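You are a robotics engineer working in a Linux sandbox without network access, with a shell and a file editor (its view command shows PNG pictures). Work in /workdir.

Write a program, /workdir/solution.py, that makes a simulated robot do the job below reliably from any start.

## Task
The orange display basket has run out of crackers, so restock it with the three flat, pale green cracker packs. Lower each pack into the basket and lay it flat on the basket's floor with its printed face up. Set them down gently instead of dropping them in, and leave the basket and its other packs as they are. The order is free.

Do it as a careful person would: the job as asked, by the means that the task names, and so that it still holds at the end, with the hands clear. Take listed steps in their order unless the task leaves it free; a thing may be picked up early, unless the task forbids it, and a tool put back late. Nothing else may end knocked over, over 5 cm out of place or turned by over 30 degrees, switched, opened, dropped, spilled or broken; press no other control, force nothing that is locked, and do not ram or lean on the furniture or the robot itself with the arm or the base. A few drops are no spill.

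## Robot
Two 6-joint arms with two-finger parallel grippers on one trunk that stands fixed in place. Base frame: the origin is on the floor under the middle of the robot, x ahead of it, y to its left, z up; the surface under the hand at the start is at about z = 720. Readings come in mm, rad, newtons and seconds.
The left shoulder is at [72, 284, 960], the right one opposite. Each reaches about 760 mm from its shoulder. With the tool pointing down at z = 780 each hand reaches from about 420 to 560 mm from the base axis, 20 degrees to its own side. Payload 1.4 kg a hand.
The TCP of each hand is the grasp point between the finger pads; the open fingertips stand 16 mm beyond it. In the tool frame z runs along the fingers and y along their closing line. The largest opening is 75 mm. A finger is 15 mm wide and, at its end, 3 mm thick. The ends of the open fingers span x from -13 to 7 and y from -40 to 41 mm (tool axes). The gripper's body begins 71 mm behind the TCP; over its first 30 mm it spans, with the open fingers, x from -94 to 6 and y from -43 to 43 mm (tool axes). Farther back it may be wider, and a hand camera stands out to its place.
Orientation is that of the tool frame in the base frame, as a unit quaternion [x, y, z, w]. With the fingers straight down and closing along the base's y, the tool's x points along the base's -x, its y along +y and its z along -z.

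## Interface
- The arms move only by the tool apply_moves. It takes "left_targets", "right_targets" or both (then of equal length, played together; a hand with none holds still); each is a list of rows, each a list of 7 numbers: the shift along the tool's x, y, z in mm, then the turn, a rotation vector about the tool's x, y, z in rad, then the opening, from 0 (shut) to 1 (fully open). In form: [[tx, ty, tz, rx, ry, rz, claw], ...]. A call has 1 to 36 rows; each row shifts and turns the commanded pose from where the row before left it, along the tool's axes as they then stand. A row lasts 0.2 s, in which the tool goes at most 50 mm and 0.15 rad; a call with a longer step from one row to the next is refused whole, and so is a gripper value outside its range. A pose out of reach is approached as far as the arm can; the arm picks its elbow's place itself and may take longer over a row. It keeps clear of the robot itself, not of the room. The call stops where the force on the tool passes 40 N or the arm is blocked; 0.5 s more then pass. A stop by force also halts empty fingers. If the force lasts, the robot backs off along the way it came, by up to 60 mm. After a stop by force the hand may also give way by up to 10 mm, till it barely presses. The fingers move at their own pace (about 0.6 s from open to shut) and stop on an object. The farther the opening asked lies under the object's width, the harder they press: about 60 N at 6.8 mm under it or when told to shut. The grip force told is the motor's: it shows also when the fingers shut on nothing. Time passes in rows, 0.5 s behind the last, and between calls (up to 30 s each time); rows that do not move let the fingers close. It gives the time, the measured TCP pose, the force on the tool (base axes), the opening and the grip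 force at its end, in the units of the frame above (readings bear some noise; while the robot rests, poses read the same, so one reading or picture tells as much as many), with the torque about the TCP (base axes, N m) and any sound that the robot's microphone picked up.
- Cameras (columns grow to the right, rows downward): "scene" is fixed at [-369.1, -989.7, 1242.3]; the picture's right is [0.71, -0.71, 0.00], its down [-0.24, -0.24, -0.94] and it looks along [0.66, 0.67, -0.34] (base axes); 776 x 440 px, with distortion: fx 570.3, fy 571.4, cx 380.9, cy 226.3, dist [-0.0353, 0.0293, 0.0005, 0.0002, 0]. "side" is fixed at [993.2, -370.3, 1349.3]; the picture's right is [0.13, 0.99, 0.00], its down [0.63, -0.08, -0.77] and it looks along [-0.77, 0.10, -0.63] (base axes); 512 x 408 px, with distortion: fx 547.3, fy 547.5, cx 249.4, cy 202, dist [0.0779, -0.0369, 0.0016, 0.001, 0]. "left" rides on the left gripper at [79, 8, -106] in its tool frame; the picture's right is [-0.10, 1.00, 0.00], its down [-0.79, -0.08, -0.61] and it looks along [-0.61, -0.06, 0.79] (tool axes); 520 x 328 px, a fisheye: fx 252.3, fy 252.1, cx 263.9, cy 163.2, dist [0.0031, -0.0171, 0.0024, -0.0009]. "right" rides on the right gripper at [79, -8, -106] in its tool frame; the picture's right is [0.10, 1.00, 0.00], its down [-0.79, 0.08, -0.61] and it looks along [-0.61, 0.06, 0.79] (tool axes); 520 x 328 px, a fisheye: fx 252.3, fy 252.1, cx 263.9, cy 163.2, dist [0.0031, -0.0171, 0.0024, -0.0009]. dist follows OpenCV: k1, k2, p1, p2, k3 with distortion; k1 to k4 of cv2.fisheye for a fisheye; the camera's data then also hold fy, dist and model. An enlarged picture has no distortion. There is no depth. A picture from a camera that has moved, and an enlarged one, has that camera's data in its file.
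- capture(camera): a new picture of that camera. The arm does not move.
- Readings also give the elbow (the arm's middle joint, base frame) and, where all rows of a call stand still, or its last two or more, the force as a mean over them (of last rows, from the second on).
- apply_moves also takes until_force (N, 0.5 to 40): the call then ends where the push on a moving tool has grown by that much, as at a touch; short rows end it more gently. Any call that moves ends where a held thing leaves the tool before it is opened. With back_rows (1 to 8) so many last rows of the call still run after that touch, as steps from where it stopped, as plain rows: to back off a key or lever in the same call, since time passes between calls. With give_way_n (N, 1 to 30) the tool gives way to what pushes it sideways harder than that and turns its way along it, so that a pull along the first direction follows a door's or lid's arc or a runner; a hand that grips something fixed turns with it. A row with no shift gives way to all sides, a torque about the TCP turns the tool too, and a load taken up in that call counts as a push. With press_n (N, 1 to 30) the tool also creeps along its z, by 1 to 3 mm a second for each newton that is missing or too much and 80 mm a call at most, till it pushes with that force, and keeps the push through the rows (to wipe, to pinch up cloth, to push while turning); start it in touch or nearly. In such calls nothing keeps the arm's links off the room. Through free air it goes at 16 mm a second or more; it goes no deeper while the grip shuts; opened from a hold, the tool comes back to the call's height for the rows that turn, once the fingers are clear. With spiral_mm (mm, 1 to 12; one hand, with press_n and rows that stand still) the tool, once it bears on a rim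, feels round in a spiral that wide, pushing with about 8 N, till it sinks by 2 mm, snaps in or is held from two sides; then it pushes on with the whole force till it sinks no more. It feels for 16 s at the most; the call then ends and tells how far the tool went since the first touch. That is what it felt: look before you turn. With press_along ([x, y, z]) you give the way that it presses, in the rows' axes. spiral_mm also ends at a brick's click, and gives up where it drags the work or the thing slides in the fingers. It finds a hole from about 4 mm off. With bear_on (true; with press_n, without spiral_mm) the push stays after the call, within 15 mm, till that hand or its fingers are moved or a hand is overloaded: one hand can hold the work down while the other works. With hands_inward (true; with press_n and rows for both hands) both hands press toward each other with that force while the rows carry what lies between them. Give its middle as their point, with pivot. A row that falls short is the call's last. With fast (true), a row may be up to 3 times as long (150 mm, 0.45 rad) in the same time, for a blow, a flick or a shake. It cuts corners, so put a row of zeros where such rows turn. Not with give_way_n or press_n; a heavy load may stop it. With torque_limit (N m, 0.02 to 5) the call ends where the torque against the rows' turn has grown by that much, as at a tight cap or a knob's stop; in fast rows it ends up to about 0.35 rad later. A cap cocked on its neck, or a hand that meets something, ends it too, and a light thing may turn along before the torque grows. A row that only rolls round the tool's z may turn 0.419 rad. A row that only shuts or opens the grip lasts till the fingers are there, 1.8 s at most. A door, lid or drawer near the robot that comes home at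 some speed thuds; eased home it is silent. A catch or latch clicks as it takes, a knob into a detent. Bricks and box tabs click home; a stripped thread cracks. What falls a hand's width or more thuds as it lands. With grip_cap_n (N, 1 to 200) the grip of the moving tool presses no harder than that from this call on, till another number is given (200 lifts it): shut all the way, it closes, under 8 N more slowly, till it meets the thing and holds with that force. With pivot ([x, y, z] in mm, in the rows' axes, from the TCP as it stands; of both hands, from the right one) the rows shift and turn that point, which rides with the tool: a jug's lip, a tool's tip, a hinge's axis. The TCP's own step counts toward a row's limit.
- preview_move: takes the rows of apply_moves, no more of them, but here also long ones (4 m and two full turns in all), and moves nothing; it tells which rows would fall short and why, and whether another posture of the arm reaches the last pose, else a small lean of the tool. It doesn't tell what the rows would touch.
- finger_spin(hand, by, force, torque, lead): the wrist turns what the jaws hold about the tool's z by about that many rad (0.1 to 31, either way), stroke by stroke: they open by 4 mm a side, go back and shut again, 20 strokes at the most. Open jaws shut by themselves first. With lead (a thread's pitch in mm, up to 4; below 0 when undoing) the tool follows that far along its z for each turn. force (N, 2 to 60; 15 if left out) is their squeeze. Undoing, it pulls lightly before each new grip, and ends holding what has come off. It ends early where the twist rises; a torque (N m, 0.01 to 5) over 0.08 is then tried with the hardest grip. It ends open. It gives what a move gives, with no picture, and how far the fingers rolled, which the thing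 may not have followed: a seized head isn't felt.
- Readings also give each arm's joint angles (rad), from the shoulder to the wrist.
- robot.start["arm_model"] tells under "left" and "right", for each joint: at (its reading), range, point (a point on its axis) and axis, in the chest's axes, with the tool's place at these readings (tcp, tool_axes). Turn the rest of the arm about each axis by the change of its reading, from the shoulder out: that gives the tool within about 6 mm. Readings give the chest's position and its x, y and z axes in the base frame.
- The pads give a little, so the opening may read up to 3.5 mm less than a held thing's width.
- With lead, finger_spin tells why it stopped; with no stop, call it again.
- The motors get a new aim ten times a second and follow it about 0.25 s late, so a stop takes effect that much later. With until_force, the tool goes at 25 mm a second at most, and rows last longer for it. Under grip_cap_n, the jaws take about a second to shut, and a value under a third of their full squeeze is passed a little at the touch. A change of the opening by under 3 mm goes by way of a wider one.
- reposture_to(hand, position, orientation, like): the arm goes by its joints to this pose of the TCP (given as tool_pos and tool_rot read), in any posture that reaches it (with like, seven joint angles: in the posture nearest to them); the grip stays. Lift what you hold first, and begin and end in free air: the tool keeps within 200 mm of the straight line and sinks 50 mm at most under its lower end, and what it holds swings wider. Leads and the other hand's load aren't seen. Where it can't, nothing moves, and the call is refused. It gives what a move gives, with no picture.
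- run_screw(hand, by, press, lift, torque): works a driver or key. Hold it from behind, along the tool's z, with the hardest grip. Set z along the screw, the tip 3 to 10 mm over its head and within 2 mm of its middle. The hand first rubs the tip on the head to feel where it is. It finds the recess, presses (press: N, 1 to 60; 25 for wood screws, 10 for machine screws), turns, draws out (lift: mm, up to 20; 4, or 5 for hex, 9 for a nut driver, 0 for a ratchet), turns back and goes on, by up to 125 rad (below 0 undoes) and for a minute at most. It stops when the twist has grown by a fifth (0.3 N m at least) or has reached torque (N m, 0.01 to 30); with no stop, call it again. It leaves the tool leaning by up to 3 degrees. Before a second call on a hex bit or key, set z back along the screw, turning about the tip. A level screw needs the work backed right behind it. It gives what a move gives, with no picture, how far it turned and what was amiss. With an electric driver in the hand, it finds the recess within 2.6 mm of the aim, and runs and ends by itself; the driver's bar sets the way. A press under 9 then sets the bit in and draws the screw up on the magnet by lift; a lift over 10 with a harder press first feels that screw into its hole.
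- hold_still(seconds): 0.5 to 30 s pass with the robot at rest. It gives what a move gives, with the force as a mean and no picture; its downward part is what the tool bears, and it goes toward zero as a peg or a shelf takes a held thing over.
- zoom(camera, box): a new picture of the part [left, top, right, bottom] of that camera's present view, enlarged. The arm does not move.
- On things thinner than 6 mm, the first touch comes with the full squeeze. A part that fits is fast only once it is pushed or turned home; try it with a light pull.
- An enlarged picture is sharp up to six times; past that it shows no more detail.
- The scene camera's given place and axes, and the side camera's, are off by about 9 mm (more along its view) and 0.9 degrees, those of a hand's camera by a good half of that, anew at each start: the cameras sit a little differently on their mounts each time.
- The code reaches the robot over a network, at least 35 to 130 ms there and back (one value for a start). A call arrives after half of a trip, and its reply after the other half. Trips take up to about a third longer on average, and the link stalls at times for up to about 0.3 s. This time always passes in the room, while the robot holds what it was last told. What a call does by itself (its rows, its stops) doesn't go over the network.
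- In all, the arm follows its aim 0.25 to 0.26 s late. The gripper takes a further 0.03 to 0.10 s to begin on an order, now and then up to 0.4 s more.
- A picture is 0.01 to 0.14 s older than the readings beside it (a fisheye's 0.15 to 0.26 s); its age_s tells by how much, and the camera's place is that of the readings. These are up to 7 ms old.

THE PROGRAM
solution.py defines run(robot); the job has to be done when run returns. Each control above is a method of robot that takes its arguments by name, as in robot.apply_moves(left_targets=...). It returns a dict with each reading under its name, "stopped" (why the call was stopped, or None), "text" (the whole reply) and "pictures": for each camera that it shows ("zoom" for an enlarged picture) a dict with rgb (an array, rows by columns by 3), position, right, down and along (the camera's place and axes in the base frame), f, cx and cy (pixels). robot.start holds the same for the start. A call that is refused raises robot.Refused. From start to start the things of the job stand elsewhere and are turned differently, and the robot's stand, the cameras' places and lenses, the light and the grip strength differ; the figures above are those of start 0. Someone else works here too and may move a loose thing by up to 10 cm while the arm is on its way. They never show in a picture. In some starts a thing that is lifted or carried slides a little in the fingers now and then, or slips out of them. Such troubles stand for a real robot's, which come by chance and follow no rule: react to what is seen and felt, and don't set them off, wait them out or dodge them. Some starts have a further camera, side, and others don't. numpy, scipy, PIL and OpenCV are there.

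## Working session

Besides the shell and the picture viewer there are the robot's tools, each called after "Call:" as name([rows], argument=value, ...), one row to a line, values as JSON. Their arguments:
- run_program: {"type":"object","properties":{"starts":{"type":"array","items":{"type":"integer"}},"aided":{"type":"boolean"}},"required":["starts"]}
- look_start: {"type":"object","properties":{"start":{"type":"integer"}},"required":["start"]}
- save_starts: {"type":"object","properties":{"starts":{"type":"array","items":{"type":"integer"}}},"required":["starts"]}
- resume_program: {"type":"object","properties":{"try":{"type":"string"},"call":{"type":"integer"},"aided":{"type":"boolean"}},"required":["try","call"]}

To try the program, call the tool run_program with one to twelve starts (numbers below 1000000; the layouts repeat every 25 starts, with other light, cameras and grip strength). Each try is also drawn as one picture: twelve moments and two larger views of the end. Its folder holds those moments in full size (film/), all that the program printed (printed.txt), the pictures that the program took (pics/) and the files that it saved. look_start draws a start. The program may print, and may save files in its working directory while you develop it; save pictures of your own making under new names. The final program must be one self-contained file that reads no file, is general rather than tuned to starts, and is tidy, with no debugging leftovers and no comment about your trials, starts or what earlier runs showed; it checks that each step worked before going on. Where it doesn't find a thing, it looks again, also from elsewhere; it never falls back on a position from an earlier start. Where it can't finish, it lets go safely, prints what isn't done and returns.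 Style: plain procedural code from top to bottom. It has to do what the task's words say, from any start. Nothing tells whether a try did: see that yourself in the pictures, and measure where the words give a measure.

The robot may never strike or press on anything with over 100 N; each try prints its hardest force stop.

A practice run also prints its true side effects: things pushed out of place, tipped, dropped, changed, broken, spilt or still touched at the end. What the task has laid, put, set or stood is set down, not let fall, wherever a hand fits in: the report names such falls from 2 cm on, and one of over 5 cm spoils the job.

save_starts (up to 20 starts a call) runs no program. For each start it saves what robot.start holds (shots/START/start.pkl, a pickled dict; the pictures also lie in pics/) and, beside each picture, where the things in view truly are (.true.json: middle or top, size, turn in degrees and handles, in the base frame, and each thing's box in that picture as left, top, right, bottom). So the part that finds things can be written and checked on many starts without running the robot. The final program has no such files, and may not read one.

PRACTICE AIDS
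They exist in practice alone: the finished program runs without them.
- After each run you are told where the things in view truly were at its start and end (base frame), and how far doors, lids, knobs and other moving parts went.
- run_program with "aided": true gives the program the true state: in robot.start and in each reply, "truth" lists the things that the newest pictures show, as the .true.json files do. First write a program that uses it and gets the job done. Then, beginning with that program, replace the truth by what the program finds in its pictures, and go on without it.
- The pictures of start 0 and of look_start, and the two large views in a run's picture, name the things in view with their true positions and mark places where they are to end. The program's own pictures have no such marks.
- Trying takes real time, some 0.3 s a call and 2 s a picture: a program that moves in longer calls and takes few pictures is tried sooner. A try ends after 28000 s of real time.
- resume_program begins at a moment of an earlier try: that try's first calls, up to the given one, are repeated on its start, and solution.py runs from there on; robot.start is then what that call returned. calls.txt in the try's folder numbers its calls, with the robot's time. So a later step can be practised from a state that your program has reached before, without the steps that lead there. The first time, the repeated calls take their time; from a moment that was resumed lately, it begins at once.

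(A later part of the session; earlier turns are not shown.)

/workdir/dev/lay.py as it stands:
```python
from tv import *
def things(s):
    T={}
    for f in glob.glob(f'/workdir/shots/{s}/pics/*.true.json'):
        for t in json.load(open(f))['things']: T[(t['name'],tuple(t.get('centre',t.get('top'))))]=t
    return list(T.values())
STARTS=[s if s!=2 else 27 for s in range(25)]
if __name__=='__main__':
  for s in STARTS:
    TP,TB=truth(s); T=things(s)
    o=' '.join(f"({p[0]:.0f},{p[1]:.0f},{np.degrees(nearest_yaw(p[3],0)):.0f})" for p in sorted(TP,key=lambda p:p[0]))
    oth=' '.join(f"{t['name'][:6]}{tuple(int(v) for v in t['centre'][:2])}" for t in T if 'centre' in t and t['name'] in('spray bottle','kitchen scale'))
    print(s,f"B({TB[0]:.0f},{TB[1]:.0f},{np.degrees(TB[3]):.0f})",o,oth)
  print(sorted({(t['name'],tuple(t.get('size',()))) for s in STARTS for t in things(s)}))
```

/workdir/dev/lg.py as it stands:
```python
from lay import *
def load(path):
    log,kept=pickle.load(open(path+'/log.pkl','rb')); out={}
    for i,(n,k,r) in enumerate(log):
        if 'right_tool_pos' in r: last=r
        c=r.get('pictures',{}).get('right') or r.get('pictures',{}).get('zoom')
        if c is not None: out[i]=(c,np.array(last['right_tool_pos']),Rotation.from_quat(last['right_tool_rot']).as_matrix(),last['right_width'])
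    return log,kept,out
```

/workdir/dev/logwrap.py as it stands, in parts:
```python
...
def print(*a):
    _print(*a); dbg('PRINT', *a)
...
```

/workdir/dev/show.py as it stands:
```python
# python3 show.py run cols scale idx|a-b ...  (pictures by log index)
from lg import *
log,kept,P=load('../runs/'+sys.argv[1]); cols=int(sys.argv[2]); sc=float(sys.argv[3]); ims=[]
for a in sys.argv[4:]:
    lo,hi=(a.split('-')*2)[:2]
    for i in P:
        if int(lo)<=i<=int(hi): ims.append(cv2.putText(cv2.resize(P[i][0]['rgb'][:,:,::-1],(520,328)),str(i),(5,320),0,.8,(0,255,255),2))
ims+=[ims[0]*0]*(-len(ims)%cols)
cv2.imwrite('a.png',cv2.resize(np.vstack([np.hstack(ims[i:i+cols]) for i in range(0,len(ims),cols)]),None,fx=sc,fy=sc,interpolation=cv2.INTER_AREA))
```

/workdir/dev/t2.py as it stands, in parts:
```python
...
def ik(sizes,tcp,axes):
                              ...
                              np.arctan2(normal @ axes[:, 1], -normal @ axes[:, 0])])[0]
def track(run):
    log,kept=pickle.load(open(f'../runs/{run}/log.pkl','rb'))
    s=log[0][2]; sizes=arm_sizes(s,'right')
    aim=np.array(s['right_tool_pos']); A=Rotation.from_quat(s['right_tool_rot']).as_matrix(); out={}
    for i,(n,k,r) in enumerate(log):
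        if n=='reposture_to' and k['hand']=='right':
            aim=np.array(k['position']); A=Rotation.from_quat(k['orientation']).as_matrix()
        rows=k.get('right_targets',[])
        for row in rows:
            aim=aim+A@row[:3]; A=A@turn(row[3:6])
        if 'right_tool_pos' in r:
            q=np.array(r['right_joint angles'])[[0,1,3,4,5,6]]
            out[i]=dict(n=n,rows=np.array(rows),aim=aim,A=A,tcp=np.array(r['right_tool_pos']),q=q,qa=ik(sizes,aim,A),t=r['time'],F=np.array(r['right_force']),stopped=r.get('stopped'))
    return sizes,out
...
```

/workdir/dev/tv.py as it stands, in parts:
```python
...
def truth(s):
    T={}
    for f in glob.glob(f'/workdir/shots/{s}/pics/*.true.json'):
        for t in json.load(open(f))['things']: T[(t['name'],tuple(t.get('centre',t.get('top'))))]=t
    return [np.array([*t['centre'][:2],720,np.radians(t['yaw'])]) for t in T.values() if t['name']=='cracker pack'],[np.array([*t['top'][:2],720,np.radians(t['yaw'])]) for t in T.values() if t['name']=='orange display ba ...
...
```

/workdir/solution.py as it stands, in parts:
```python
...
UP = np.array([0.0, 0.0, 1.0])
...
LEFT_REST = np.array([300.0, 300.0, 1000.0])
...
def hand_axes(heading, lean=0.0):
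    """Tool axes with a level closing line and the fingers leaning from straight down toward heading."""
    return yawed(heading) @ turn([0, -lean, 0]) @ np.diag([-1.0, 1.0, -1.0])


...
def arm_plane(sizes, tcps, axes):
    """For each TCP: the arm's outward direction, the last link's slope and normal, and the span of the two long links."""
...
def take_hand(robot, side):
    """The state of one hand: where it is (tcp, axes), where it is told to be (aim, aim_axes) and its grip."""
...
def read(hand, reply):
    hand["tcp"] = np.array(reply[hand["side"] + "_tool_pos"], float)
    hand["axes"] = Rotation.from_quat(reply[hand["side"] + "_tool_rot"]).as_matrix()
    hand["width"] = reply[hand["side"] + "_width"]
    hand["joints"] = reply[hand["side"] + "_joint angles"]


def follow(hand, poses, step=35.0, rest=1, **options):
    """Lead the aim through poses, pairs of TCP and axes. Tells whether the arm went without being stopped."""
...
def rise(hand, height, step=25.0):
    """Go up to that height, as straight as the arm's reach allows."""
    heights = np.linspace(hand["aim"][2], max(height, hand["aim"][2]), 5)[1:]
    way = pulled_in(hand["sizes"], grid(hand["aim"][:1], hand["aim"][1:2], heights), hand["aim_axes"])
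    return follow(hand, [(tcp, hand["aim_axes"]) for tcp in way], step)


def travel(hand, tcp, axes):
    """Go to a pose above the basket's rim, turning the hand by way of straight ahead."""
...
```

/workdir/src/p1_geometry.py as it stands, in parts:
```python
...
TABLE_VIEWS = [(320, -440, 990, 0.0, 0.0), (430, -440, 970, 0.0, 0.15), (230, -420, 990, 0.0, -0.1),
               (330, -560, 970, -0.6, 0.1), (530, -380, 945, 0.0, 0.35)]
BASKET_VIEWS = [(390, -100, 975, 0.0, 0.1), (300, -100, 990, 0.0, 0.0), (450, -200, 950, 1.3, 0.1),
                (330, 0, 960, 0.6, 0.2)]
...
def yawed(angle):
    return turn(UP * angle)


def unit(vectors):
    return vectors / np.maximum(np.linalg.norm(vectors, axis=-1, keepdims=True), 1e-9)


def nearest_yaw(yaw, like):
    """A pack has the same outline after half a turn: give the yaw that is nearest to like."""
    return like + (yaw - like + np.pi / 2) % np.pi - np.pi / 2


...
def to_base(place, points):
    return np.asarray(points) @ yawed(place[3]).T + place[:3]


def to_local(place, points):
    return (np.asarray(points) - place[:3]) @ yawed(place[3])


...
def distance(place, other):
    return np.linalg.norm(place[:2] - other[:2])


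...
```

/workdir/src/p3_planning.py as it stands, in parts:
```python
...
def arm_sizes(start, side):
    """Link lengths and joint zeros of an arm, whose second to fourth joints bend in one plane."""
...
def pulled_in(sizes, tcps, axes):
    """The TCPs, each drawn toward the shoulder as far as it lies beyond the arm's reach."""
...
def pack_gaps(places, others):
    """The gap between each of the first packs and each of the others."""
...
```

View /workdir/dev/a.png

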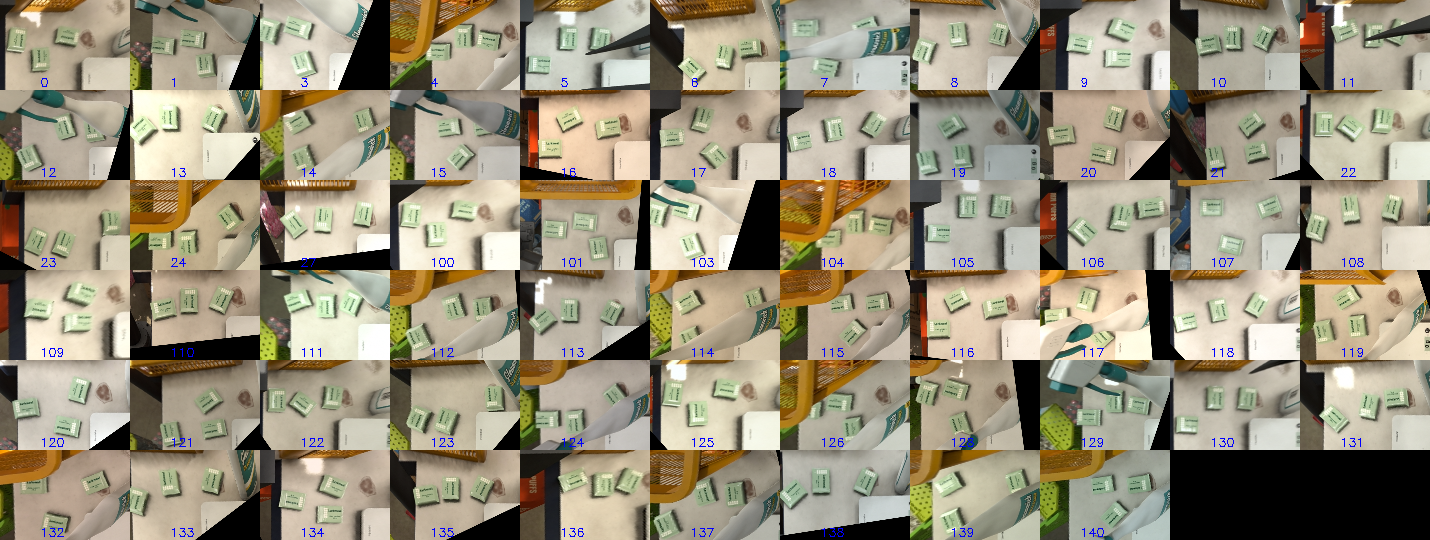

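```bash
cd /workdir/dev && python3 - <<'E'
import numpy as np
np.set_printoptions(precision=1, suppress=True, linewidth=220)
D=np.load('D.npy'); e=D[:,8:14]-D[:,2:8]; ok=np.abs(e).max(1)<8; D=D[ok]; e=e[ok]
for lo in range(60,88,3):
    m=(D[:,5]>=lo)&(D[:,5]<lo+3)
    if m.any(): print(lo,m.sum(),np.percentile(e[m,3],[0,5,50,95,100]), 'max meas',D[m,11].max().round(1))
m=(e[:,3]<-2.8)
print(np.column_stack([D[m,:8],e[m,1:4],D[m,14:17]]))
for lo in range(15,65,5):
    m=(D[:,4]>=lo)&(D[:,4]<lo+5)
    print('elbow',lo,m.sum(),np.percentile(D[m,19],[0,5,50,95]))
E
```

```text
60 108 [-4.  -0.8  0.1  1.6  3.1] max meas 63.8
63 74 [-4.1 -1.1  0.1  1.2  1.5] max meas 67.0
66 75 [-1.5 -1.1  0.   1.1  2.3] max meas 69.9
69 32 [-1.3 -1.3  0.3  1.2  2.1] max meas 72.3
72 64 [-1.9 -0.7  0.   1.   2.2] max meas 75.6
75 64 [-1.7 -1.2  0.2  1.3  1.9] max meas 78.9
78 219 [-4.7 -1.  -0.2  0.5  1.2] max meas 81.5
81 63 [-5.6 -3.7 -0.1  1.   1.9] max meas 85.1
84 157 [-6.6 -4.6 -0.4  0.4  0.8] max meas 86.7
87 3 [-4.4 -4.  -0.9 -0.6 -0.5] max meas 87.7
[[ 111.    29.   -12.    59.3   39.1   85.5   73.2 -103.    -0.7    1.4   -5.1   -5.5    0.9   -3.9]
 [ 111.    60.   -12.    46.9   47.6   86.1   71.9 -103.1    0.8   -0.7   -3.4    6.8   -1.5    0.1]
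 [ 111.   209.   -19.8   44.9  104.5   -1.4   73.3  -23.9   -0.6   -1.1   -3.2    4.    -0.7    2.4]
 [ 111.   218.   -13.6   49.2   43.5   84.9   78.8  -77.8    0.4   -0.7   -2.9    1.9   -1.6   -1.1]
 [ 111.   246.   -14.1   54.2   34.4   85.9   78.1  -79.4    0.6   -1.5   -6.6  -11.5    3.4   -5.6]
 [  23.   137.    28.1   53.6   36.    85.3   92.5   25.9   -0.7    0.7   -3.2   -4.2   -3.1   -2.8]
 [  23.   139.    28.1   53.6   36.    85.3   92.5   25.9   -0.4    0.3   -3.3   -7.3   -3.7   -3.5]
 [  23.   142.    28.1   64.6   28.1   82.1   92.5   25.9   -1.6    1.9   -3.2  -12.2   -7.2   -2.2]
 [  23.   256.   -22.9   55.1   32.8   85.4   99.3   54.    -0.6    0.4   -4.2  -11.     3.7   -4.1]
 [  23.   287.   -24.4   56.5   30.2   84.3   97.6   53.1    0.2   -2.2   -4.8  -12.1    5.9   -6.3]
 [  23.   292.    16.9   65.8   19.5   83.6   92.9   14.4    3.3   -4.5   -3.7    0.7    0.4   -3.1]
 [  23.   293.    16.9   55.6   31.9   81.3   92.9   14.4    3.9   -4.7   -2.8   -1.6    1.    -4.1]
 [  23.   368.    17.    62.8   25.4   80.7   92.9   14.6   -0.7   -0.9   -4.7  -11.4   -3.3   -3. ]
 [  23.   369.    17.    56.8   29.8   82.4   92.9   14.6    2.    -1.6   -3.2    2.1    0.    -3.9]
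 [  23.   410.   -23.    55.3   32.3   85.6   99.3   53.6    1.5   -2.9   -5.6  -11.5    3.9   -7.2]
 [  23.   412.   -23.1   63.9   27.3   82.1   99.3   53.5    0.8   -3.8   -3.3  -10.3    4.1   -2. ]
 [  23.   413.   -23.1   55.1   32.7   85.4   99.3   53.5    2.5   -3.7   -4.8    6.9   -3.    -0.2]
 [  23.   419.   -22.9   55.4   32.2   85.6   99.3   53.5   -0.3    0.5   -4.6  -10.     3.9   -5.5]
 [  23.   451.   -24.4   57.1   29.    84.7   97.5   52.6   -0.7    0.2   -4.8  -11.7    5.1   -5.6]
 [  23.   473.    17.    56.8   29.7   82.4   92.9   14.6    2.    -3.8   -4.9  -11.2   -3.5   -5.2]
 [   1.   128.   -26.4   55.8   82.2   17.7   87.8   -5.4   -0.9   -1.    -3.1    5.2   -1.7    1.6]
 [   1.   259.   -13.2   84.5   17.4   62.2   87.4   -7.5   -2.4    7.4   -4.     5.7   -1.3   -2.3]
 [   1.   260.   -13.2   85.5   13.8   64.8   87.4   -7.5   -2.3    4.3   -2.9   -0.9    1.2    0.5]
 [   4.   186.   -11.5   70.6   13.7   65.6   80.3  -16.1   -4.5    6.9   -4.1   -8.4    1.7    0.1]
 [   5.    17.    37.1   42.4   52.2   85.5   90.    94.4   -0.6    0.2   -3.8   -3.1   -2.3   -1.6]
 [   5.   100.    37.    43.3   50.6   86.1   90.    94.3   -0.2   -0.    -4.6    2.4    0.8    0. ]
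 [   5.   108.   -16.8   41.    58.3   86.2   67.7 -104.2   -0.6   -0.2   -3.5   -6.8    3.2   -2.4]
 [   5.   165.    36.9   43.2   50.7   86.1   90.    94.2   -0.4   -0.3   -4.6   -7.7   -5.5   -3.2]
 [   5.   200.   -11.8   47.3   47.4   85.5   84.3  -91.4   -0.2   -0.8   -5.3   -9.4    2.    -4.4]
 [   5.   259.    37.2   42.4   52.1   85.5   90.    94.5   -0.4   -0.    -3.8   -5.2   -3.8   -3.5]
 [   6.   182.    -9.5   50.    95.8    3.1   89.    -1.3   -0.4   -1.6   -3.4    5.1   -0.8    1.1]
 [   8.   178.   -16.5   48.7   97.    13.2   67.2  -46.5   -0.6   -1.2   -3.3    4.8   -0.3    2.9]
 [   9.   160.   -17.3   57.7   38.7   88.1   53.   -97.3   -0.7    1.    -4.4  -14.7    6.3   -4.7]
 [   9.   181.   -23.    80.2   23.3   81.7   55.7 -104.1    0.5   -2.8   -3.7   -7.3    3.5    1.6]
 [   9.   182.   -23.    80.2   23.3   81.7   55.7 -104.1    0.6    0.5   -5.6  -25.8   12.1   -1.2]]
elbow 15 4 [-10.9 -10.4  -3.7  10.4]
elbow 20 6 [-6.6 -4.2  3.8 13.7]
elbow 25 54 [-32.6  -9.6   3.7  11.3]
elbow 30 184 [-13.4 -10.    2.6   9.4]
elbow 35 131 [-16.6 -10.9   3.9  12.3]
elbow 40 124 [-28.5 -12.5   4.7  28.1]
elbow 45 97 [-13.1  -9.8   2.1   9.9]
elbow 50 283 [-12.2  -8.8   2.4  14.5]
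elbow 55 164 [-11.8  -9.3   4.7  15.5]
elbow 60 208 [-13.9  -9.9   4.8  15.2]
```

```bash
cd /workdir && cp solution.py dev/sol_017.py && cat src/p[1-4]*.py > solution.py && python3 - <<'E'
import re
t=open('/workdir/dev/t2.py').read(); ik=t[t.index('def ik'):t.index('def track')]
open('/workdir/solution.py','a').write(ik+'''
np.set_printoptions(precision=1, suppress=True, linewidth=220)
def dbg(*a): pass
def run(robot):
    left = take_hand(robot, "left")
    rise(left, LEFT_REST[2]); travel(left, LEFT_REST, hand_axes(0))
    hand = take_hand(robot, "right")
    print(np.degrees(hand['sizes']['range']).ravel())
    A=hand_axes(0,0.2)
    travel(hand,np.array([450.,-155,935]),A)
    for x in list(range(470,546,8))+[530,520,500]:
        follow(hand,[(np.array([x,-155,935.]),A)],rest=0)
        qa=np.degrees(ik(hand['sizes'],hand['aim'],A))[1:4]; o=[]
        for k in range(3):
            o.append(np.degrees(hand['joints'])[[1,3,4]]-qa); r=robot.hold_still(seconds=0.5); read(hand,r)
        print(x,qa,*o,np.array(r['right_force']))
''')
E
```

```text
(no output)
```

Call:
resume_program(try="016_start23", call=1)

```text
start 23: the program crashed; ended at 2 s after 0 calls; force stops 0; side effects: none; picture: runs/018_start23/film.png
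truly, at the start (base frame, mm): cracker pack middle [407.0, -477.0, 725.0], turned -112.0 degrees; orange display basket top [474.0, -111.0, 726.0], turned 2.0 degrees; cracker pack middle [516.0, -487.0, 725.0], turned 70.0 degrees; cracker pack middle [707.0, -399.0, 725.0], turned 93.0 degrees; sandwich biscuit pack middle [362.0, -55.0, 753.0], turned 0.0 degrees; sandwich biscuit pack middle [364.0, -39.0, 753.0], turned 0.0 degrees; sandwich biscuit pack middle [365.0, -24.0, 753.0], turned 0.0 degrees; sandwich biscuit pack middle [362.0, -8.0, 753.0], turned 0.0 degrees; sandwich biscuit pack middle [363.0, -70.0, 753.0], turned 0.0 degrees; sandwich biscuit pack middle [361.0, -86.0, 753.0], turned 1.0 degrees; sandwich biscuit pack middle [362.0, -102.0, 753.0], turned 1.0 degrees; sandwich biscuit pack middle [366.0, -117.0, 753.0], turned 1.0 degrees; sandwich biscuit pack middle [367.0, -133.0, 753.0], turned 1.0 degrees; sandwich biscuit pack middle [364.0, -149.0, 753.0], turned 1.0 degrees; sandwich biscuit pack middle [366.0, -164.0, 753.0], turned 1.0 degrees; sandwich biscuit pack middle [365.0, -180.0, 753.0], turned 0.0 degrees
truly, at the end (base frame, mm): cracker pack middle [407.0, -477.0, 725.0], turned -112.0 degrees; orange display basket top [474.0, -111.0, 726.0], turned 2.0 degrees; cracker pack middle [516.0, -487.0, 725.0], turned 70.0 degrees; cracker pack middle [707.0, -399.0, 725.0], turned 93.0 degrees; tea biscuit pack middle [335.0, -252.0, 759.0], turned 2.0 degrees; tea biscuit pack middle [334.0, -240.0, 759.0], turned 2.0 degrees; sandwich biscuit pack middle [362.0, -8.0, 753.0], turned 0.0 degrees; sandwich biscuit pack middle [365.0, -24.0, 753.0], turned 0.0 degrees; sandwich biscuit pack middle [364.0, -39.0, 753.0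], turned 0.0 degrees; tea biscuit pack middle [334.0, -228.0, 759.0], turned 2.0 degrees; sandwich biscuit pack middle [362.0, -55.0, 753.0], turned 0.0 degrees; sandwich biscuit pack middle [363.0, -70.0, 753.0], turned 0.0 degrees; sandwich biscuit pack middle [361.0, -86.0, 753.0], turned 1.0 degrees; sandwich biscuit pack middle [362.0, -102.0, 753.0], turned 1.0 degrees; sandwich biscuit pack middle [366.0, -117.0, 753.0], turned 1.0 degrees; sandwich biscuit pack middle [375.0, -211.0, 753.0], turned 0.0 degrees
Traceback (most recent call last):
  File "solution.py", line 871, in run
    left = take_hand(robot, "left")
  File "solution.py", line 717, in take_hand
    hand["lens"] = view_in_frame(dict(robot.start["pictures"][side], tcp=hand["tcp"]), hand["tcp"], hand["axes"])
                                      ~~~~~~~~~~~~~~~~~~~~~~~^^^^^^
KeyError: 'left'
```

Call:
resume_program(try="016_start23", call=0)

```text
refused: call: 1 to 486 in that try
```

```bash
cd /workdir && sed -i 's/^    hand\["lens"\] = view_in_frame.*$//' solution.py
```

```text
(no output)
```

Call:
resume_program(try="016_start23", call=1)

```text
start 23: the program ran to its end; ended at 61 s after 55 calls; force stops 2, the hardest at 40 N; side effects: none; picture: runs/019_start23/film.png
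truly, at the start (base frame, mm): cracker pack middle [407.0, -477.0, 725.0], turned -112.0 degrees; orange display basket top [474.0, -111.0, 726.0], turned 2.0 degrees; cracker pack middle [516.0, -487.0, 725.0], turned 70.0 degrees; cracker pack middle [707.0, -399.0, 725.0], turned 93.0 degrees; sandwich biscuit pack middle [362.0, -55.0, 753.0], turned 0.0 degrees; sandwich biscuit pack middle [364.0, -39.0, 753.0], turned 0.0 degrees; sandwich biscuit pack middle [365.0, -24.0, 753.0], turned 0.0 degrees; sandwich biscuit pack middle [362.0, -8.0, 753.0], turned 0.0 degrees; sandwich biscuit pack middle [363.0, -70.0, 753.0], turned 0.0 degrees; sandwich biscuit pack middle [361.0, -86.0, 753.0], turned 1.0 degrees; sandwich biscuit pack middle [362.0, -102.0, 753.0], turned 1.0 degrees; sandwich biscuit pack middle [366.0, -117.0, 753.0], turned 1.0 degrees; sandwich biscuit pack middle [367.0, -133.0, 753.0], turned 1.0 degrees; sandwich biscuit pack middle [364.0, -149.0, 753.0], turned 1.0 degrees; sandwich biscuit pack middle [366.0, -164.0, 753.0], turned 1.0 degrees; sandwich biscuit pack middle [365.0, -180.0, 753.0], turned 0.0 degrees
truly, at the end (base frame, mm): cracker pack middle [407.0, -477.0, 725.0], turned -112.0 degrees; orange display basket top [474.0, -111.0, 726.0], turned 2.0 degrees; cracker pack middle [516.0, -487.0, 725.0], turned 70.0 degrees; cracker pack middle [707.0, -399.0, 725.0], turned 93.0 degrees; display basket middle [474.0, -105.0, 802.0], turned 2.0 degrees; tea biscuit pack middle [430.0, -224.0, 759.0], turned 2.0 degrees; sandwich biscuit pack middle [379.0, -195.0, 753.0], turned 1.0 degrees; sandwich biscuit pack middle [366.0, -164.0, 753.0], turned 1.0 degrees; sandwich biscuit pack middle [375.0, -211.0,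 753.0], turned 0.0 degrees; sandwich biscuit pack middle [367.0, -133.0, 753.0], turned 1.0 degrees; sandwich biscuit pack middle [365.0, -180.0, 753.0], turned 0.0 degrees; sandwich biscuit pack middle [364.0, -149.0, 753.0], turned 1.0 degrees; sandwich biscuit pack middle [366.0, -117.0, 753.0], turned 1.0 degrees; sandwich biscuit pack middle [362.0, -102.0, 753.0], turned 1.0 degrees; sandwich biscuit pack middle [361.0, -86.0, 753.0], turned 1.0 degrees; sandwich biscuit pack middle [363.0, -70.0, 753.0], turned 0.0 degrees
[-148.  173.  -88.  118.    2.  175.  -88.   88.    2.  178. -118.  118.]
470 [36.9 65.  67.3] [-0.5  0.5 -0.7] [-0.5  0.5 -0.7] [-0.5  0.5 -0.7] [-4.8 -1.9 -1.2]
478 [39.  61.5 68.6] [-0.7  0.5 -0.6] [-0.4  0.2 -0.5] [-0.4  0.2 -0.5] [-4.9 -1.  -2.1]
486 [41.3 57.6 70.2] [-0.5  0.3 -0.5] [-0.5  0.3 -0.5] [-0.5  0.3 -0.5] [-5.6 -1.5 -2.6]
494 [43.8 53.4 71.9] [-0.8  0.9 -0.8] [-0.8  0.9 -0.8] [-0.8  0.9 -0.8] [-6.  -1.5 -1.7]
502 [46.5 48.7 73.9] [-0.7  0.3 -0.4] [-0.7  0.3 -0.4] [-0.7  0.3 -0.4] [-6.7 -1.3 -1.7]
510 [49.5 43.3 76.3] [-0.7  0.3 -0.6] [-0.7  0.3 -0.6] [-0.7  0.3 -0.6] [-7.  -1.9 -2.1]
518 [53.2 36.5 79.3] [-0.6  0.9 -0.5] [-0.7  0.6 -0.5] [-0.6  0.6 -0.5] [-10.1  -3.3  -3.1]
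526 [58.4 26.7 84. ] [-2.2  3.  -4.5] [-2.2  2.9 -4.7] [-2.2  2.8 -4.7] [-10.2  -2.7  -3.4]
The arm didn't get to its aim: it is out of reach
534 [65.7 13.8 89.5] [ -4.8   6.5 -12.9] [ -2.4  10.8 -15.6] [ -2.2   9.7 -14.4] [7.8 2.5 0.7]
The arm didn't get to its aim: stopped in row 2 (right hand): the force on the tool passed its limit at 40 N (the readings are from after the stop); the commanded pose is now the measured one
542 [70.9 13.8 84.3] [-5.7 10.3 -9.9] [-5.7  9.2 -9.7] [-5.7  9.2 -9.7] [5.9 1.5 0.1]
530 [64.9 13.8 90.4] [ -5.5   9.3 -14.5] [ -5.5   9.9 -14.5] [ -5.5   9.9 -14.5] [-17.7  -6.1 -10.4]
520 [54.3 34.5 80.2] [-0.5  0.2 -1.5] [ 0.5 -1.2  0.8] [ 0.5 -0.8  0.8] [11.9  3.9  2.8]
500 [45.8 50.  73.3] [-0.4 -1.4  1.8] [-0.4 -1.1  1.5] [-0.4 -1.1  1.5] [7.3 2.5 1.9]
```

```bash
cd /workdir && cp dev/sol_017.py solution.py && cd dev && cat > t4.py <<'E'
from t2 import *
for run in sys.argv[1:]:
    sizes,T=track(run); log,_=pickle.load(open(f'../runs/{run}/log.pkl','rb')); R=[]
    for i,d in T.items():
        if d['n']!='apply_moves' or not len(d['rows']): continue
        r=log[i][2]; A=Rotation.from_quat(r['right_tool_rot']).as_matrix()
        out,slope,normal,span=arm_plane(sizes,d['tcp'],A)
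        sh=sizes['base']+sizes['offset']*out; w=sh+span; ax=np.cross(UP,out)
        lift=sizes['zeros'][0]-d['q'][1]; el=sh+264*(np.cos(lift)*out+np.sin(lift)*UP)
        tau=[ax@(np.array(r['right_ft_torque'])+np.cross((d['tcp']-p)/1000,d['F'])) for p in (sh,el,w)]
        R.append((i,*np.degrees(d['qa'][1:4]),*np.degrees((d['q']-d['qa'])[1:4]),*np.array(tau)*10,*(d['tcp']-d['aim'])))
    R=np.array(R); R=R[np.abs(R[:,4:7]).max(1)<8]
    m=np.abs(R[:,6])<2.2
    print(run,'slopes',[np.polyfit(R[m,4+j],R[m,7+j],1).round(2) for j in range(3)],[np.corrcoef(R[m,4+j],R[m,7+j])[0,1].round(2) for j in range(3)])
    print(R[(R[:,6]<-2.8)&(R[:,3]>70)][:9])
E
python3 t4.py 016_start23 017_start5 017_start9
```

```text
016_start23 slopes [array([ 2. , -1.5]), array([7.3, 3.6]), array([-3.3,  3.4])] [np.float64(0.17), np.float64(0.39), np.float64(-0.18)]
[[137.   53.6  36.   85.3  -0.7   0.7  -3.2  10.5  12.9   9.2  10.5   4.5   2.2]
 [139.   53.6  36.   85.3  -0.4   0.3  -3.3  13.6  19.1  15.7  11.7   5.5   1.8]
 [142.   64.6  28.1  82.1  -1.6   1.9  -3.2  18.1  29.9  31.2   8.2   4.6   5.8]
 [256.   55.1  32.8  85.4  -0.6   0.4  -4.2  17.3  26.2  24.3  15.3  -7.6   3.9]
 [287.   56.5  30.2  84.3   0.2  -2.2  -4.8  24.7  30.3  26.4  24.9 -11.   11.2]
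 [292.   65.8  19.5  83.6   3.3  -4.5  -3.7   7.6  -0.7  -8.8  24.1   8.6  -7.6]
 [293.   55.6  31.9  81.3   3.9  -4.7  -2.8  13.1   5.4  -3.5  23.1   7.9 -11.2]
 [368.   62.8  25.4  80.7  -0.7  -0.9  -4.7  14.   21.6  23.2  22.4   7.7  11.5]
 [369.   56.8  29.8  82.4   2.   -1.6  -3.2  12.5   0.9  -9.9  16.5   5.5  -8.8]]
017_start5 slopes [array([ 3. , -0.9]), array([15.2,  5.7]), array([-1.7,  2.5])] [np.float64(0.29), np.float64(0.67), np.float64(-0.09)]
[[ 17.   42.4  52.2  85.5  -0.6   0.2  -3.8   2.7   7.4   5.1  12.8   8.3   4.4]
 [100.   43.3  50.6  86.1  -0.2  -0.   -4.6  -4.9  -9.5 -10.6  17.9   8.4   2.8]
 [108.   41.   58.3  86.2  -0.6  -0.2  -3.5   7.5  18.3  14.   14.2  -7.8   4.7]
 [165.   43.2  50.7  86.1  -0.4  -0.3  -4.6   8.6  21.2  17.7  17.1  10.8   5.9]
 [200.   47.3  47.4  85.5  -0.2  -0.8  -5.3  15.5  24.3  17.6  23.7  -8.7   6.4]
 [259.   42.4  52.1  85.5  -0.4  -0.   -3.8  10.8  17.3  11.3  14.4   6.9   3.9]]
017_start9 slopes [array([ 1.7, -1.2]), array([11.5,  2. ]), array([-1.5,  3.1])] [np.float64(0.12), np.float64(0.5), np.float64(-0.07)]
[[160.   57.7  38.7  88.1  -0.7   1.   -4.4  26.2  38.7  31.9  14.1  -6.9   0.4]
 [181.   80.2  23.3  81.7   0.5  -2.8  -3.7  -0.5   7.1  12.1  24.1  -7.7   8.8]
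 [182.   80.2  23.3  81.7   0.6   0.5  -5.6  59.7  68.6  64.5  18.8  -6.2  -6.6]]
```

```bash
cd /workdir/dev && cat tv.py | head -30; cat ts.py
```

```text
import pickle,sys,time,json,glob
exec(open('../src/p1_geometry.py').read()+open('../src/p2_vision.py').read()+open('../src/p3_planning.py').read())
np.set_printoptions(precision=1,suppress=True,linewidth=200)
def truth(s):
    T={}
    for f in glob.glob(f'/workdir/shots/{s}/pics/*.true.json'):
        for t in json.load(open(f))['things']: T[(t['name'],tuple(t.get('centre',t.get('top'))))]=t
    return [np.array([*t['centre'][:2],720,np.radians(t['yaw'])]) for t in T.values() if t['name']=='cracker pack'],[np.array([*t['top'][:2],720,np.radians(t['yaw'])]) for t in T.values() if t['name']=='orange display basket'][0]
def pics(path):
    out=[]
    for tag,r,_ in pickle.load(open(path,'rb')):
        if 'right_tool_pos' in r: last=r
        c=r['pictures'].get('right') or (r['pictures'].get('zoom') if tag[:2] in('hz','zr') else None)
        if c is not None: out.append((tag,c,np.array(last['right_tool_pos']),Rotation.from_quat(last['right_tool_rot']).as_matrix(),last['right_width']))
    return out
def drawfit(im,view,fit,edges,col=(0,0,255)):
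    eye=to_local(fit['place'],view['position'])
    for u in project(view,(to_base(fit['place'],edges(eye)[0])-view['tcp'])@turn(fit['tilt']).T+view['tcp']): cv2.circle(im,tuple(np.int32(u*16)),12,col,-1,cv2.LINE_AA,4)
if __name__=='__main__':
  ims=[]
  for s in (0,1,13,9):
    P=pics(f'../runs/005_start{s}/log.pkl'); TP,TB=truth(s)
    gains=table_gains([p for p in P if p[0]=='survey'][1][1]['rgb'])
    sh=[mount_shift_from(*p[1:4]) for p in P if p[0][:2]=='hz']; print('==',s,gains*100,sh)
    sh=np.median([x for x in sh if x is not None],0)
    sights=[]
    for tag,c,p,R,w in P:
        v=make_view(c,p,R,w,gains,sh); t=time.time()
        if tag in('basket',):
            f=find_basket(v); sights.append((v,f))
from tp import *
import sys
sizes=arm_sizes(pickle.load(open('../shots/0/start.pkl','rb')),'right')
rng=np.random.default_rng(int(sys.argv[1])); mover=int(sys.argv[2])
for s in STARTS:
    TP,TB=truth(s); t=time.time(); TB=TB+rng.normal(0,1,4)*[4,4,0,.04]
    room=room_over(to_base(TB,np.vstack([basket_tops(),true_stock()+[4,0,0]])))
    slots=free_slots(sizes,room,TB); packs=np.array(sorted(map(list,TP))); laid=np.zeros((0,4)); o=''; tm=0
    moved=False
    for it in range(12):
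        if not len(packs): break
        t=time.time()
        seen=packs+rng.normal(0,1,4)*[5,5,0,.03]
        B=best_slots(slots,laid,len(packs)); st=plan_step(sizes,room,B,seen,0); tm=max(tm,time.time()-t)
        if st is None: o+=f' NONE slots {len(B)} {packs[:,[0,1,3]].ravel()}'; break
        i=np.argmin([distance(p,st['pack']) for p in packs])
        if mover and not moved and rng.random()<.5:
            for _ in range(100):
                a=rng.random()*6.28; q=packs[i]+np.array([np.cos(a),np.sin(a),0,0])*rng.uniform(50,100)
                outl=to_base(q,PACK_HULL)
                if q[0]>335 and np.hypot(q[0]-72,q[1]+284)<650 and pack_gaps(q[None],np.delete(packs,i,0)).min(initial=9)>5 and room_at(room,outl).min()>0: packs[i]=q; moved=True; o+=' MOVE'; break
            continue
        if 'slot' in st:
            sl=st['slot']; laid=np.vstack([laid,sl[:4]+rng.normal(0,1,4)*[4,4,0,.03]]); packs=np.delete(packs,i,0); o+=f" G(l{sl[4]} g{sl[5]:.0f})"
        else:
            h,l,a,sh=st['slide']; packs[i,:3]+=sh; o+=f" S(h{h:.1f} l{l} a{a} {sh[0]:.0f},{sh[1]:.0f})"
    print(s,o,f'{tm:.1f}s')
```

```bash
cd /workdir/dev && sed -i "s/^rng=np.random/if len(sys.argv)>3: sizes['range'][3,1]=np.radians(float(sys.argv[3]))\nrng=np.random/; s/o+=f\" G(l{sl\[4\]} g{sl\[5\]:.0f})\"/o+=f\" G{sl[4]}\/{sl[5]:.0f}\"/; s/o+=f\" S(h{h:.1f} l{l} a{a} {sh\[0\]:.0f},{sh\[1\]:.0f})\"/o+=f\" S{l}\"/" ts.py && export OMP_NUM_THREADS=1 OPENBLAS_NUM_THREADS=1; (python3 ts.py 1 0 88 > /tmp/a.txt & python3 ts.py 1 0 82 > /tmp/b.txt; wait); paste -d'|' /tmp/a.txt /tmp/b.txt
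```

```text
0  G0.1/17 G0.5/29 S0.65 G0.1/23 0.2s|0  G0.1/17 G0.5/29 S0.65 G0.1/23 0.2s
1  G0.4/19 G0.2/12 S0.45 G0.2/23 0.2s|1  G0.4/19 G0.2/12 S0.45 G0.2/23 0.2s
27  G0.5/16 G0.1/17 S0.65 G0.5/15 0.4s|27  G0.5/16 G0.1/17 S0.65 G0.5/15 0.4s
3  G0.2/18 G0.3/19 G0.2/23 0.1s|3  G0.2/18 G0.3/19 G0.2/23 0.1s
4  G0.4/22 S0.55 G0.4/17 S0.65 G0.4/17 0.2s|4  G0.4/22 S0.55 G0.4/17 S0.65 G0.4/17 0.2s
5  G0.2/18 S0.65 G0.1/25 S0.65 G0.3/21 0.4s|5  G0.2/18 S0.65 G0.1/25 S0.65 G0.3/21 0.4s
6  G0.5/16 G0.2/14 S0.45 G0.2/34 0.3s|6  G0.5/16 G0.2/14 S0.45 G0.2/34 0.3s
7  G0.4/21 S0.65 G0.2/18 S0.55 G0.5/41 0.2s|7  G0.4/21 S0.65 G0.2/18 S0.55 G0.5/41 0.2s
8  G0.5/15 G0.0/29 S0.65 G0.2/19 0.5s|8  G0.5/15 G0.0/29 S0.65 G0.2/19 0.5s
9  G0.5/23 G0.2/17 S0.55 G0.2/34 0.4s|9  G0.5/23 G0.2/17 S0.55 G0.2/34 0.4s
10  G0.5/15 G0.0/28 S0.55 G0.3/16 0.5s|10  G0.5/15 G0.0/28 S0.55 G0.3/16 0.4s
11  G0.5/21 S0.55 G0.2/19 S0.65 G0.1/23 0.8s|11  G0.5/21 S0.55 G0.2/19 S0.65 G0.1/23 0.8s
12  G0.1/18 S0.3 G0.2/23 S0.55 G0.5/28 0.2s|12  G0.1/18 S0.3 G0.2/23 S0.55 G0.5/28 0.2s
13  G0.5/15 G0.3/16 S0.45 G0.0/28 0.6s|13  G0.5/15 G0.3/16 S0.45 G0.0/28 0.6s
14  G0.2/17 S0.3 G0.3/17 S0.65 G0.2/26 0.8s|14  G0.2/17 S0.3 G0.3/17 S0.65 G0.2/26 0.8s
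15  G0.2/18 G0.5/21 S0.55 G0.2/20 0.2s|15  G0.2/18 G0.5/21 S0.55 G0.2/20 0.2s
16  G0.5/16 G0.5/29 S0.45 G0.2/18 0.3s|16  G0.5/16 G0.5/29 S0.45 G0.2/18 0.3s
17  G0.2/18 G0.3/23 S0.65 G0.2/26 0.4s|17  G0.2/18 G0.3/23 S0.65 G0.2/26 0.4s
18  G0.1/23 S0.3 G0.2/17 S0.55 G0.2/17 0.2s|18  G0.1/23 S0.3 G0.2/17 S0.55 G0.2/17 0.2s
19  G0.5/16 G0.2/18 S0.3 G0.2/26 0.3s|19  G0.5/16 G0.2/18 S0.3 G0.2/26 0.3s
20  G0.5/15 G0.3/18 S0.45 G0.2/34 0.4s|20  G0.5/15 G0.3/18 S0.45 G0.2/34 0.4s
21  G0.3/12 S0.55 G0.3/13 S0.45 G0.3/26 0.1s|21  G0.3/12 S0.55 G0.3/13 S0.45 G0.3/26 0.2s
22  G0.0/23 S0.55 G0.2/18 S0.65 G0.5/23 0.4s|22  G0.0/23 S0.55 G0.2/18 S0.65 G0.5/23 0.4s
23  G0.5/15 G0.3/16 S0.65 G0.2/31 0.5s|23  G0.5/15 G0.3/16 S0.65 G0.2/31 0.5s
24  G0.2/17 G0.2/17 S0.55 G0.2/27 0.1s|24  G0.2/17 G0.2/17 S0.55 G0.2/27 0.1s
```

```bash
cd /workdir/dev && export OMP_NUM_THREADS=1 OPENBLAS_NUM_THREADS=1; (python3 ts.py 1 0 78 > /tmp/c.txt & python3 ts.py 1 0 75 > /tmp/d.txt; wait); for f in c d; do diff <(sed 's/ [0-9.]*s$//' /tmp/a.txt) <(sed 's/ [0-9.]*s$//' /tmp/$f.txt) | grep '^[<>]'; echo --; done; python3 - <<'E'
from lay import *
sizes=arm_sizes(pickle.load(open('../shots/0/start.pkl','rb')),'right')
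for lim in (88,79):
  sizes['range'][3,1]=np.radians(lim)
  print([ (pulled_in(sizes,p[:3],hand_axes(*p[3:]))-p[:3])[:2] for p in TABLE_VIEWS+BASKET_VIEWS])
  for b in ([535,-78,720],[410,-60,720]):
    print([ (pulled_in(sizes,b+yawed(h)@[-90,0,235],hand_axes(h,0))-b-yawed(h)@[-90,0,235])[:2] for h in (1.3,0,-1)])
E
```

```text
< 11  G0.5/21 S0.55 G0.2/19 S0.65 G0.1/23
< 12  G0.1/18 S0.3 G0.2/23 S0.55 G0.5/28
< 13  G0.5/15 G0.3/16 S0.45 G0.0/28
< 14  G0.2/17 S0.3 G0.3/17 S0.65 G0.2/26
< 15  G0.2/18 G0.5/21 S0.55 G0.2/20
< 16  G0.5/16 G0.5/29 S0.45 G0.2/18
< 17  G0.2/18 G0.3/23 S0.65 G0.2/26
< 18  G0.1/23 S0.3 G0.2/17 S0.55 G0.2/17
< 19  G0.5/16 G0.2/18 S0.3 G0.2/26
> 11  S0.55 G0.4/22 S0.55 G0.4/21 S0.65 G0.1/18
> 12  G0.3/20 S0.55 G0.3/19 S0.55 G0.2/16
> 13  G0.4/15 G0.0/28 S0.45 G0.0/18
> 14  G0.2/17 S0.3 G0.2/17 S0.65 G0.3/22
> 15  G0.1/18 G0.4/23 S0.55 G0.2/23
> 16  G0.5/15 G0.4/20 S0.45 G0.2/18
> 17  G0.2/18 G0.2/17 S0.65 G0.2/19
> 18  G0.2/18 S0.3 G0.3/21 S0.55 G0.1/25
> 19  G0.2/18 G0.4/19 G0.5/35
--
< 0  G0.1/17 G0.5/29 S0.65 G0.1/23
> 0  G0.1/17 G0.5/29 S0.65 G0.0/23
< 4  G0.4/22 S0.55 G0.4/17 S0.65 G0.4/17
> 4  G0.4/22 S0.55 G0.3/16 S0.65 G0.2/26
< 11  G0.5/21 S0.55 G0.2/19 S0.65 G0.1/23
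< 12  G0.1/18 S0.3 G0.2/23 S0.55 G0.5/28
< 13  G0.5/15 G0.3/16 S0.45 G0.0/28
< 14  G0.2/17 S0.3 G0.3/17 S0.65 G0.2/26
< 15  G0.2/18 G0.5/21 S0.55 G0.2/20
< 16  G0.5/16 G0.5/29 S0.45 G0.2/18
< 17  G0.2/18 G0.3/23 S0.65 G0.2/26
< 18  G0.1/23 S0.3 G0.2/17 S0.55 G0.2/17
< 19  G0.5/16 G0.2/18 S0.3 G0.2/26
> 11  S0.55 G0.4/22 S0.65 G0.4/21 S0.65 G0.1/18
> 12  G0.3/20 S0.55 G0.3/19 S0.55 G0.2/16
> 13  G0.4/15 G0.0/28 S0.45 G0.0/18
> 14  G0.2/17 S0.3 G0.2/17 S0.65 G0.3/22
> 15  G0.1/18 G0.4/23 S0.55 G0.2/23
> 16  G0.5/15 G0.4/20 S0.45 G0.2/18
> 17  G0.2/18 G0.2/17 S0.65 G0.2/19
> 18  G0.2/18 S0.3 G0.3/21 S0.55 G0.1/25
> 19  G0.2/18 G0.4/19 G0.5/35
--
[array([0., 0.]), array([0., 0.]), array([0., 0.]), array([0., 0.]), array([0., 0.]), array([0., 0.]), array([0., 0.]), array([0., 0.]), array([0., 0.])]
[array([-44.8, -17.2]), array([-32. , -16.5]), array([-62.3, -36.1])]
[array([0., 0.]), array([0., 0.]), array([-0.,  0.])]
[array([-145.3,   67. ]), array([0., 0.]), array([-141.9,   74. ]), array([0., 0.]), array([0., 0.]), array([-7. , -3.9]), array([-130.8,  -92.1]), array([0., 0.]), array([0., 0.])]
[array([-89.6, -34.4]), array([-74.6, -38.6]), array([-103.8,  -60.1])]
[array([0., 0.]), array([0., 0.]), array([-21.3, -18.2])]
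```

```bash
cd /workdir/dev && python3 - <<'E'
from t2 import *
sizes=arm_sizes(pickle.load(open('../shots/0/start.pkl','rb')),'right')
for p in TABLE_VIEWS+BASKET_VIEWS+[(320,-440,980,0,0),(230,-420,970,0,-.1),(300,-100,980,0,0)]: print(p,np.degrees(ik(sizes,np.array(p[:3],float),hand_axes(*p[3:]))))
sizes=arm_sizes(pickle.load(open('../shots/0/start.pkl','rb')),'left')
print(np.degrees(ik(sizes,LEFT_REST,hand_axes(0))))
for s in STARTS:
    S=pickle.load(open(f'../shots/{s}/start.pkl','rb')); print(s,np.array(S['left_tool_pos']).round(),np.degrees(ik(sizes,np.array([*S['left_tool_pos'][:2],1000]),hand_axes(0)))[3].round(),end='; ')
E
```

```text
(320, -440, 990, 0.0, 0.0) [-24.7  13.8  86.9  79.4  90.  -24.7]
(430, -440, 970, 0.0, 0.15) [-19.8  29.9  68.1  73.9  87.1 -19.6]
(230, -420, 990, 0.0, -0.1) [-27.5  -1.3 104.9  81.5  92.6 -27.4]
(330, -560, 970, -0.6, 0.1) [-43.3  27.8  71.5  75.1  89.1  -8.9]
(530, -380, 945, 0.0, 0.35) [-10.   38.6  60.7  60.9  86.6  -9.4]
(390, -100, 975, 0.0, 0.1) [29.2 30.1 66.8 78.1 92.8 29.1]
(300, -100, 990, 0.0, 0.0) [35.2 16.6 83.2 80.2 90.  35.2]
(450, -200, 950, 1.3, 0.1) [ 17.6  32.2  69.2  75.4  85.2 -56.7]
(330, 0, 960, 0.6, 0.2) [47.7 28.8 72.1 68.  92.6 13.1]
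(320, -440, 980, 0, 0) [-24.7  13.7  89.2  77.1  90.  -24.7]
(230, -420, 970, 0, -0.1) [-27.5  -1.1 109.3  76.9  92.6 -27.4]
(300, -100, 980, 0, 0) [35.2 16.5 85.6 77.9 90.  35.2]
[-0.   2.6 97.4 80.  90.  -0. ]
0 [270. -48. 889.] 95.0; 1 [267. -51. 940.] 95.0; 27 [270. -50. 891.] 95.0; 3 [269. -40. 940.] 93.0; 4 [274. -11. 939.] 89.0; 5 [271. -16. 956.] 89.0; 6 [274.  -1. 939.] 88.0; 7 [270. -32. 968.] 92.0; 8 [273. -18. 939.] 90.0; 9 [274.  -8. 958.] 88.0; 10 [271. -42. 911.] 93.0; 11 [272. -27. 889.] 91.0; 12 [269. -38. 940.] 92.0; 13 [274.  -5. 889.] 88.0; 14 [272. -33. 939.] 92.0; 15 [270. -30. 939.] 91.0; 16 [273. -10. 939.] 89.0; 17 [274.  -4. 889.] 88.0; 18 [270. -30. 890.] 91.0; 19 [270. -32. 940.] 91.0; 20 [272.  -4. 965.] 88.0; 21 [272. -23. 939.] 90.0; 22 [274. -15. 920.] 89.0; 23 [270. -44. 939.] 94.0; 24 [273. -19. 939.] 90.0; 
```

```bash
cd /workdir/dev && cat > acc.py <<'E'
from tp import *
from lay import *
END={'017_start1':[(397,-25,-90),(489,-169,90),(398,-155,89)],'017_start3':[(388,-32,-92),(366,-133,179),(302,-23,-92)],
'017_start4':[(495,-72,81),(418,-16,-99),(474,-162,-8)],'017_start5':[(491,-189,0),(520,-107,180),(369,-171,180)],
'017_start6':[(492,-67,93),(594,-15,4),(537,-154,-176)],'017_start7':[(422,-149,-83),(422,-28,97),(516,-119,7)],
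'017_start8':[(544,-35,178),(480,-180,-93),(434,-64,-2)],'017_start9':[(546,-90,180),(437,-152,-90),(541,-174,1)],
'017_start14':[(500,-42,-92),(417,-30,87),(499,-142,177)],'017_start21':[(602,-193,-174),(538,-27,-173),(550,-106,-174)]}
E=[]
for run,P in END.items():
    s=int(run.split('start')[1]); TP,TB=truth(s); log,kept=pickle.load(open(f'../runs/{run}/log.pkl','rb'))
    P=np.array([[x,y,726,np.radians(a)] for x,y,a in P]); o=[]
    for tag,i,v in kept:
        if tag=='laid':
            b,slot=v; want=to_base(TB,to_local(b,slot[:3])); p=min(P,key=lambda p:distance(p,want))
            out=unit((want-[60,-300,0])*[1,1,0]); e=p[:3]-want; e=np.array([e@out,e@np.cross(UP,out),np.degrees(nearest_yaw(p[3]-TB[3]-slot[3]+b[3],0))])
            E.append(e); o.append(f'{to_local(b,slot[:3])[:2].round()} l{slot[4]} h{np.degrees(nearest_yaw(slot[3],0)):.0f} {e.round()}')
    print(s,' | '.join(o), 'gap',pack_gaps(P,P)[np.triu_indices(3,1)].min().round())
print(np.mean(E,0),np.std(E,0))
E
python3 acc.py; python3 show.py 017_start1 4 0.7 46-58
```

```text
1 [111. -73.] l0.5 h-90 [4. 5. 1.] | [111.  55.] l0.2 h90 [ 4.  2. -0.] | [25. 73.] l0.3 h90 [10.  7.  1.] gap 22.0
3 [ 25. -24.] l0.3 h87 [ 4. -3.  0.] | [34. 78.] l0.1 h-3 [-4.  3.  1.] | [111. -36.] l0.2 h87 [-2. -8.  0.] gap 18.0
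4 [ 31. -30.] l0.3 h81 [-2. -3.  0.] | [117. -73.] l0.4 h82 [-1. -4.  0.] | [34. 71.] l0.2 h-8 [-1.  6.  1.] gap 11.0
5 [117.  49.] l0.3 h-2 [-7.  0.  0.] | [31. 73.] l0.4 h-2 [-4. -5.  0.] | [ 99. -73.] l0.1 h-2 [-7.  1.  0.] gap 14.0
6 [19. 18.] l0.2 h-86 [ 1. -7. -1.] | [124.  57.] l0.5 h4 [ 4. -1.  0.] | [ 68. -78.] l0.2 h4 [-6.  2.  0.] gap 9.0
7 [111.  67.] l0.3 h-87 [ 1. 10.  1.] | [111. -61.] l0.3 h-87 [11. -3.  1.] | [17. 35.] l0.3 h3 [ 1. -1.  1.] gap 17.0
8 [124.  64.] l0.5 h-1 [7. 4. 1.] | [ 68. -73.] l0.0 h89 [ 1. -5.  0.] | [23. 35.] l0.0 h-1 [-2.  2.  1.] gap 17.0
9 [25. 49.] l0.2 h3 [0. 5. 0.] | [111.  36.] l0.3 h3 [7. 6. 1.] | [ 85. -64.] l0.2 h-88 [3. 2. 0.] gap 15.0
14 [ 31. -36.] l0.3 h-90 [-6.  1.  1.] | [117. -49.] l0.5 h-90 [-7. -3.  0.] | [28. 71.] l0.2 h1 [-2.  6. -0.] gap 15.0
21 [ 62. -85.] l0.3 h5 [ 2. -4.  0.] | [23. 85.] l0.3 h5 [-5. -0.  1.] | [28.  7.] l0.2 h5 [-8. -2.  0.] gap 11.0
[-0.1  0.4  0.4] [5.  4.5 0.5]
```

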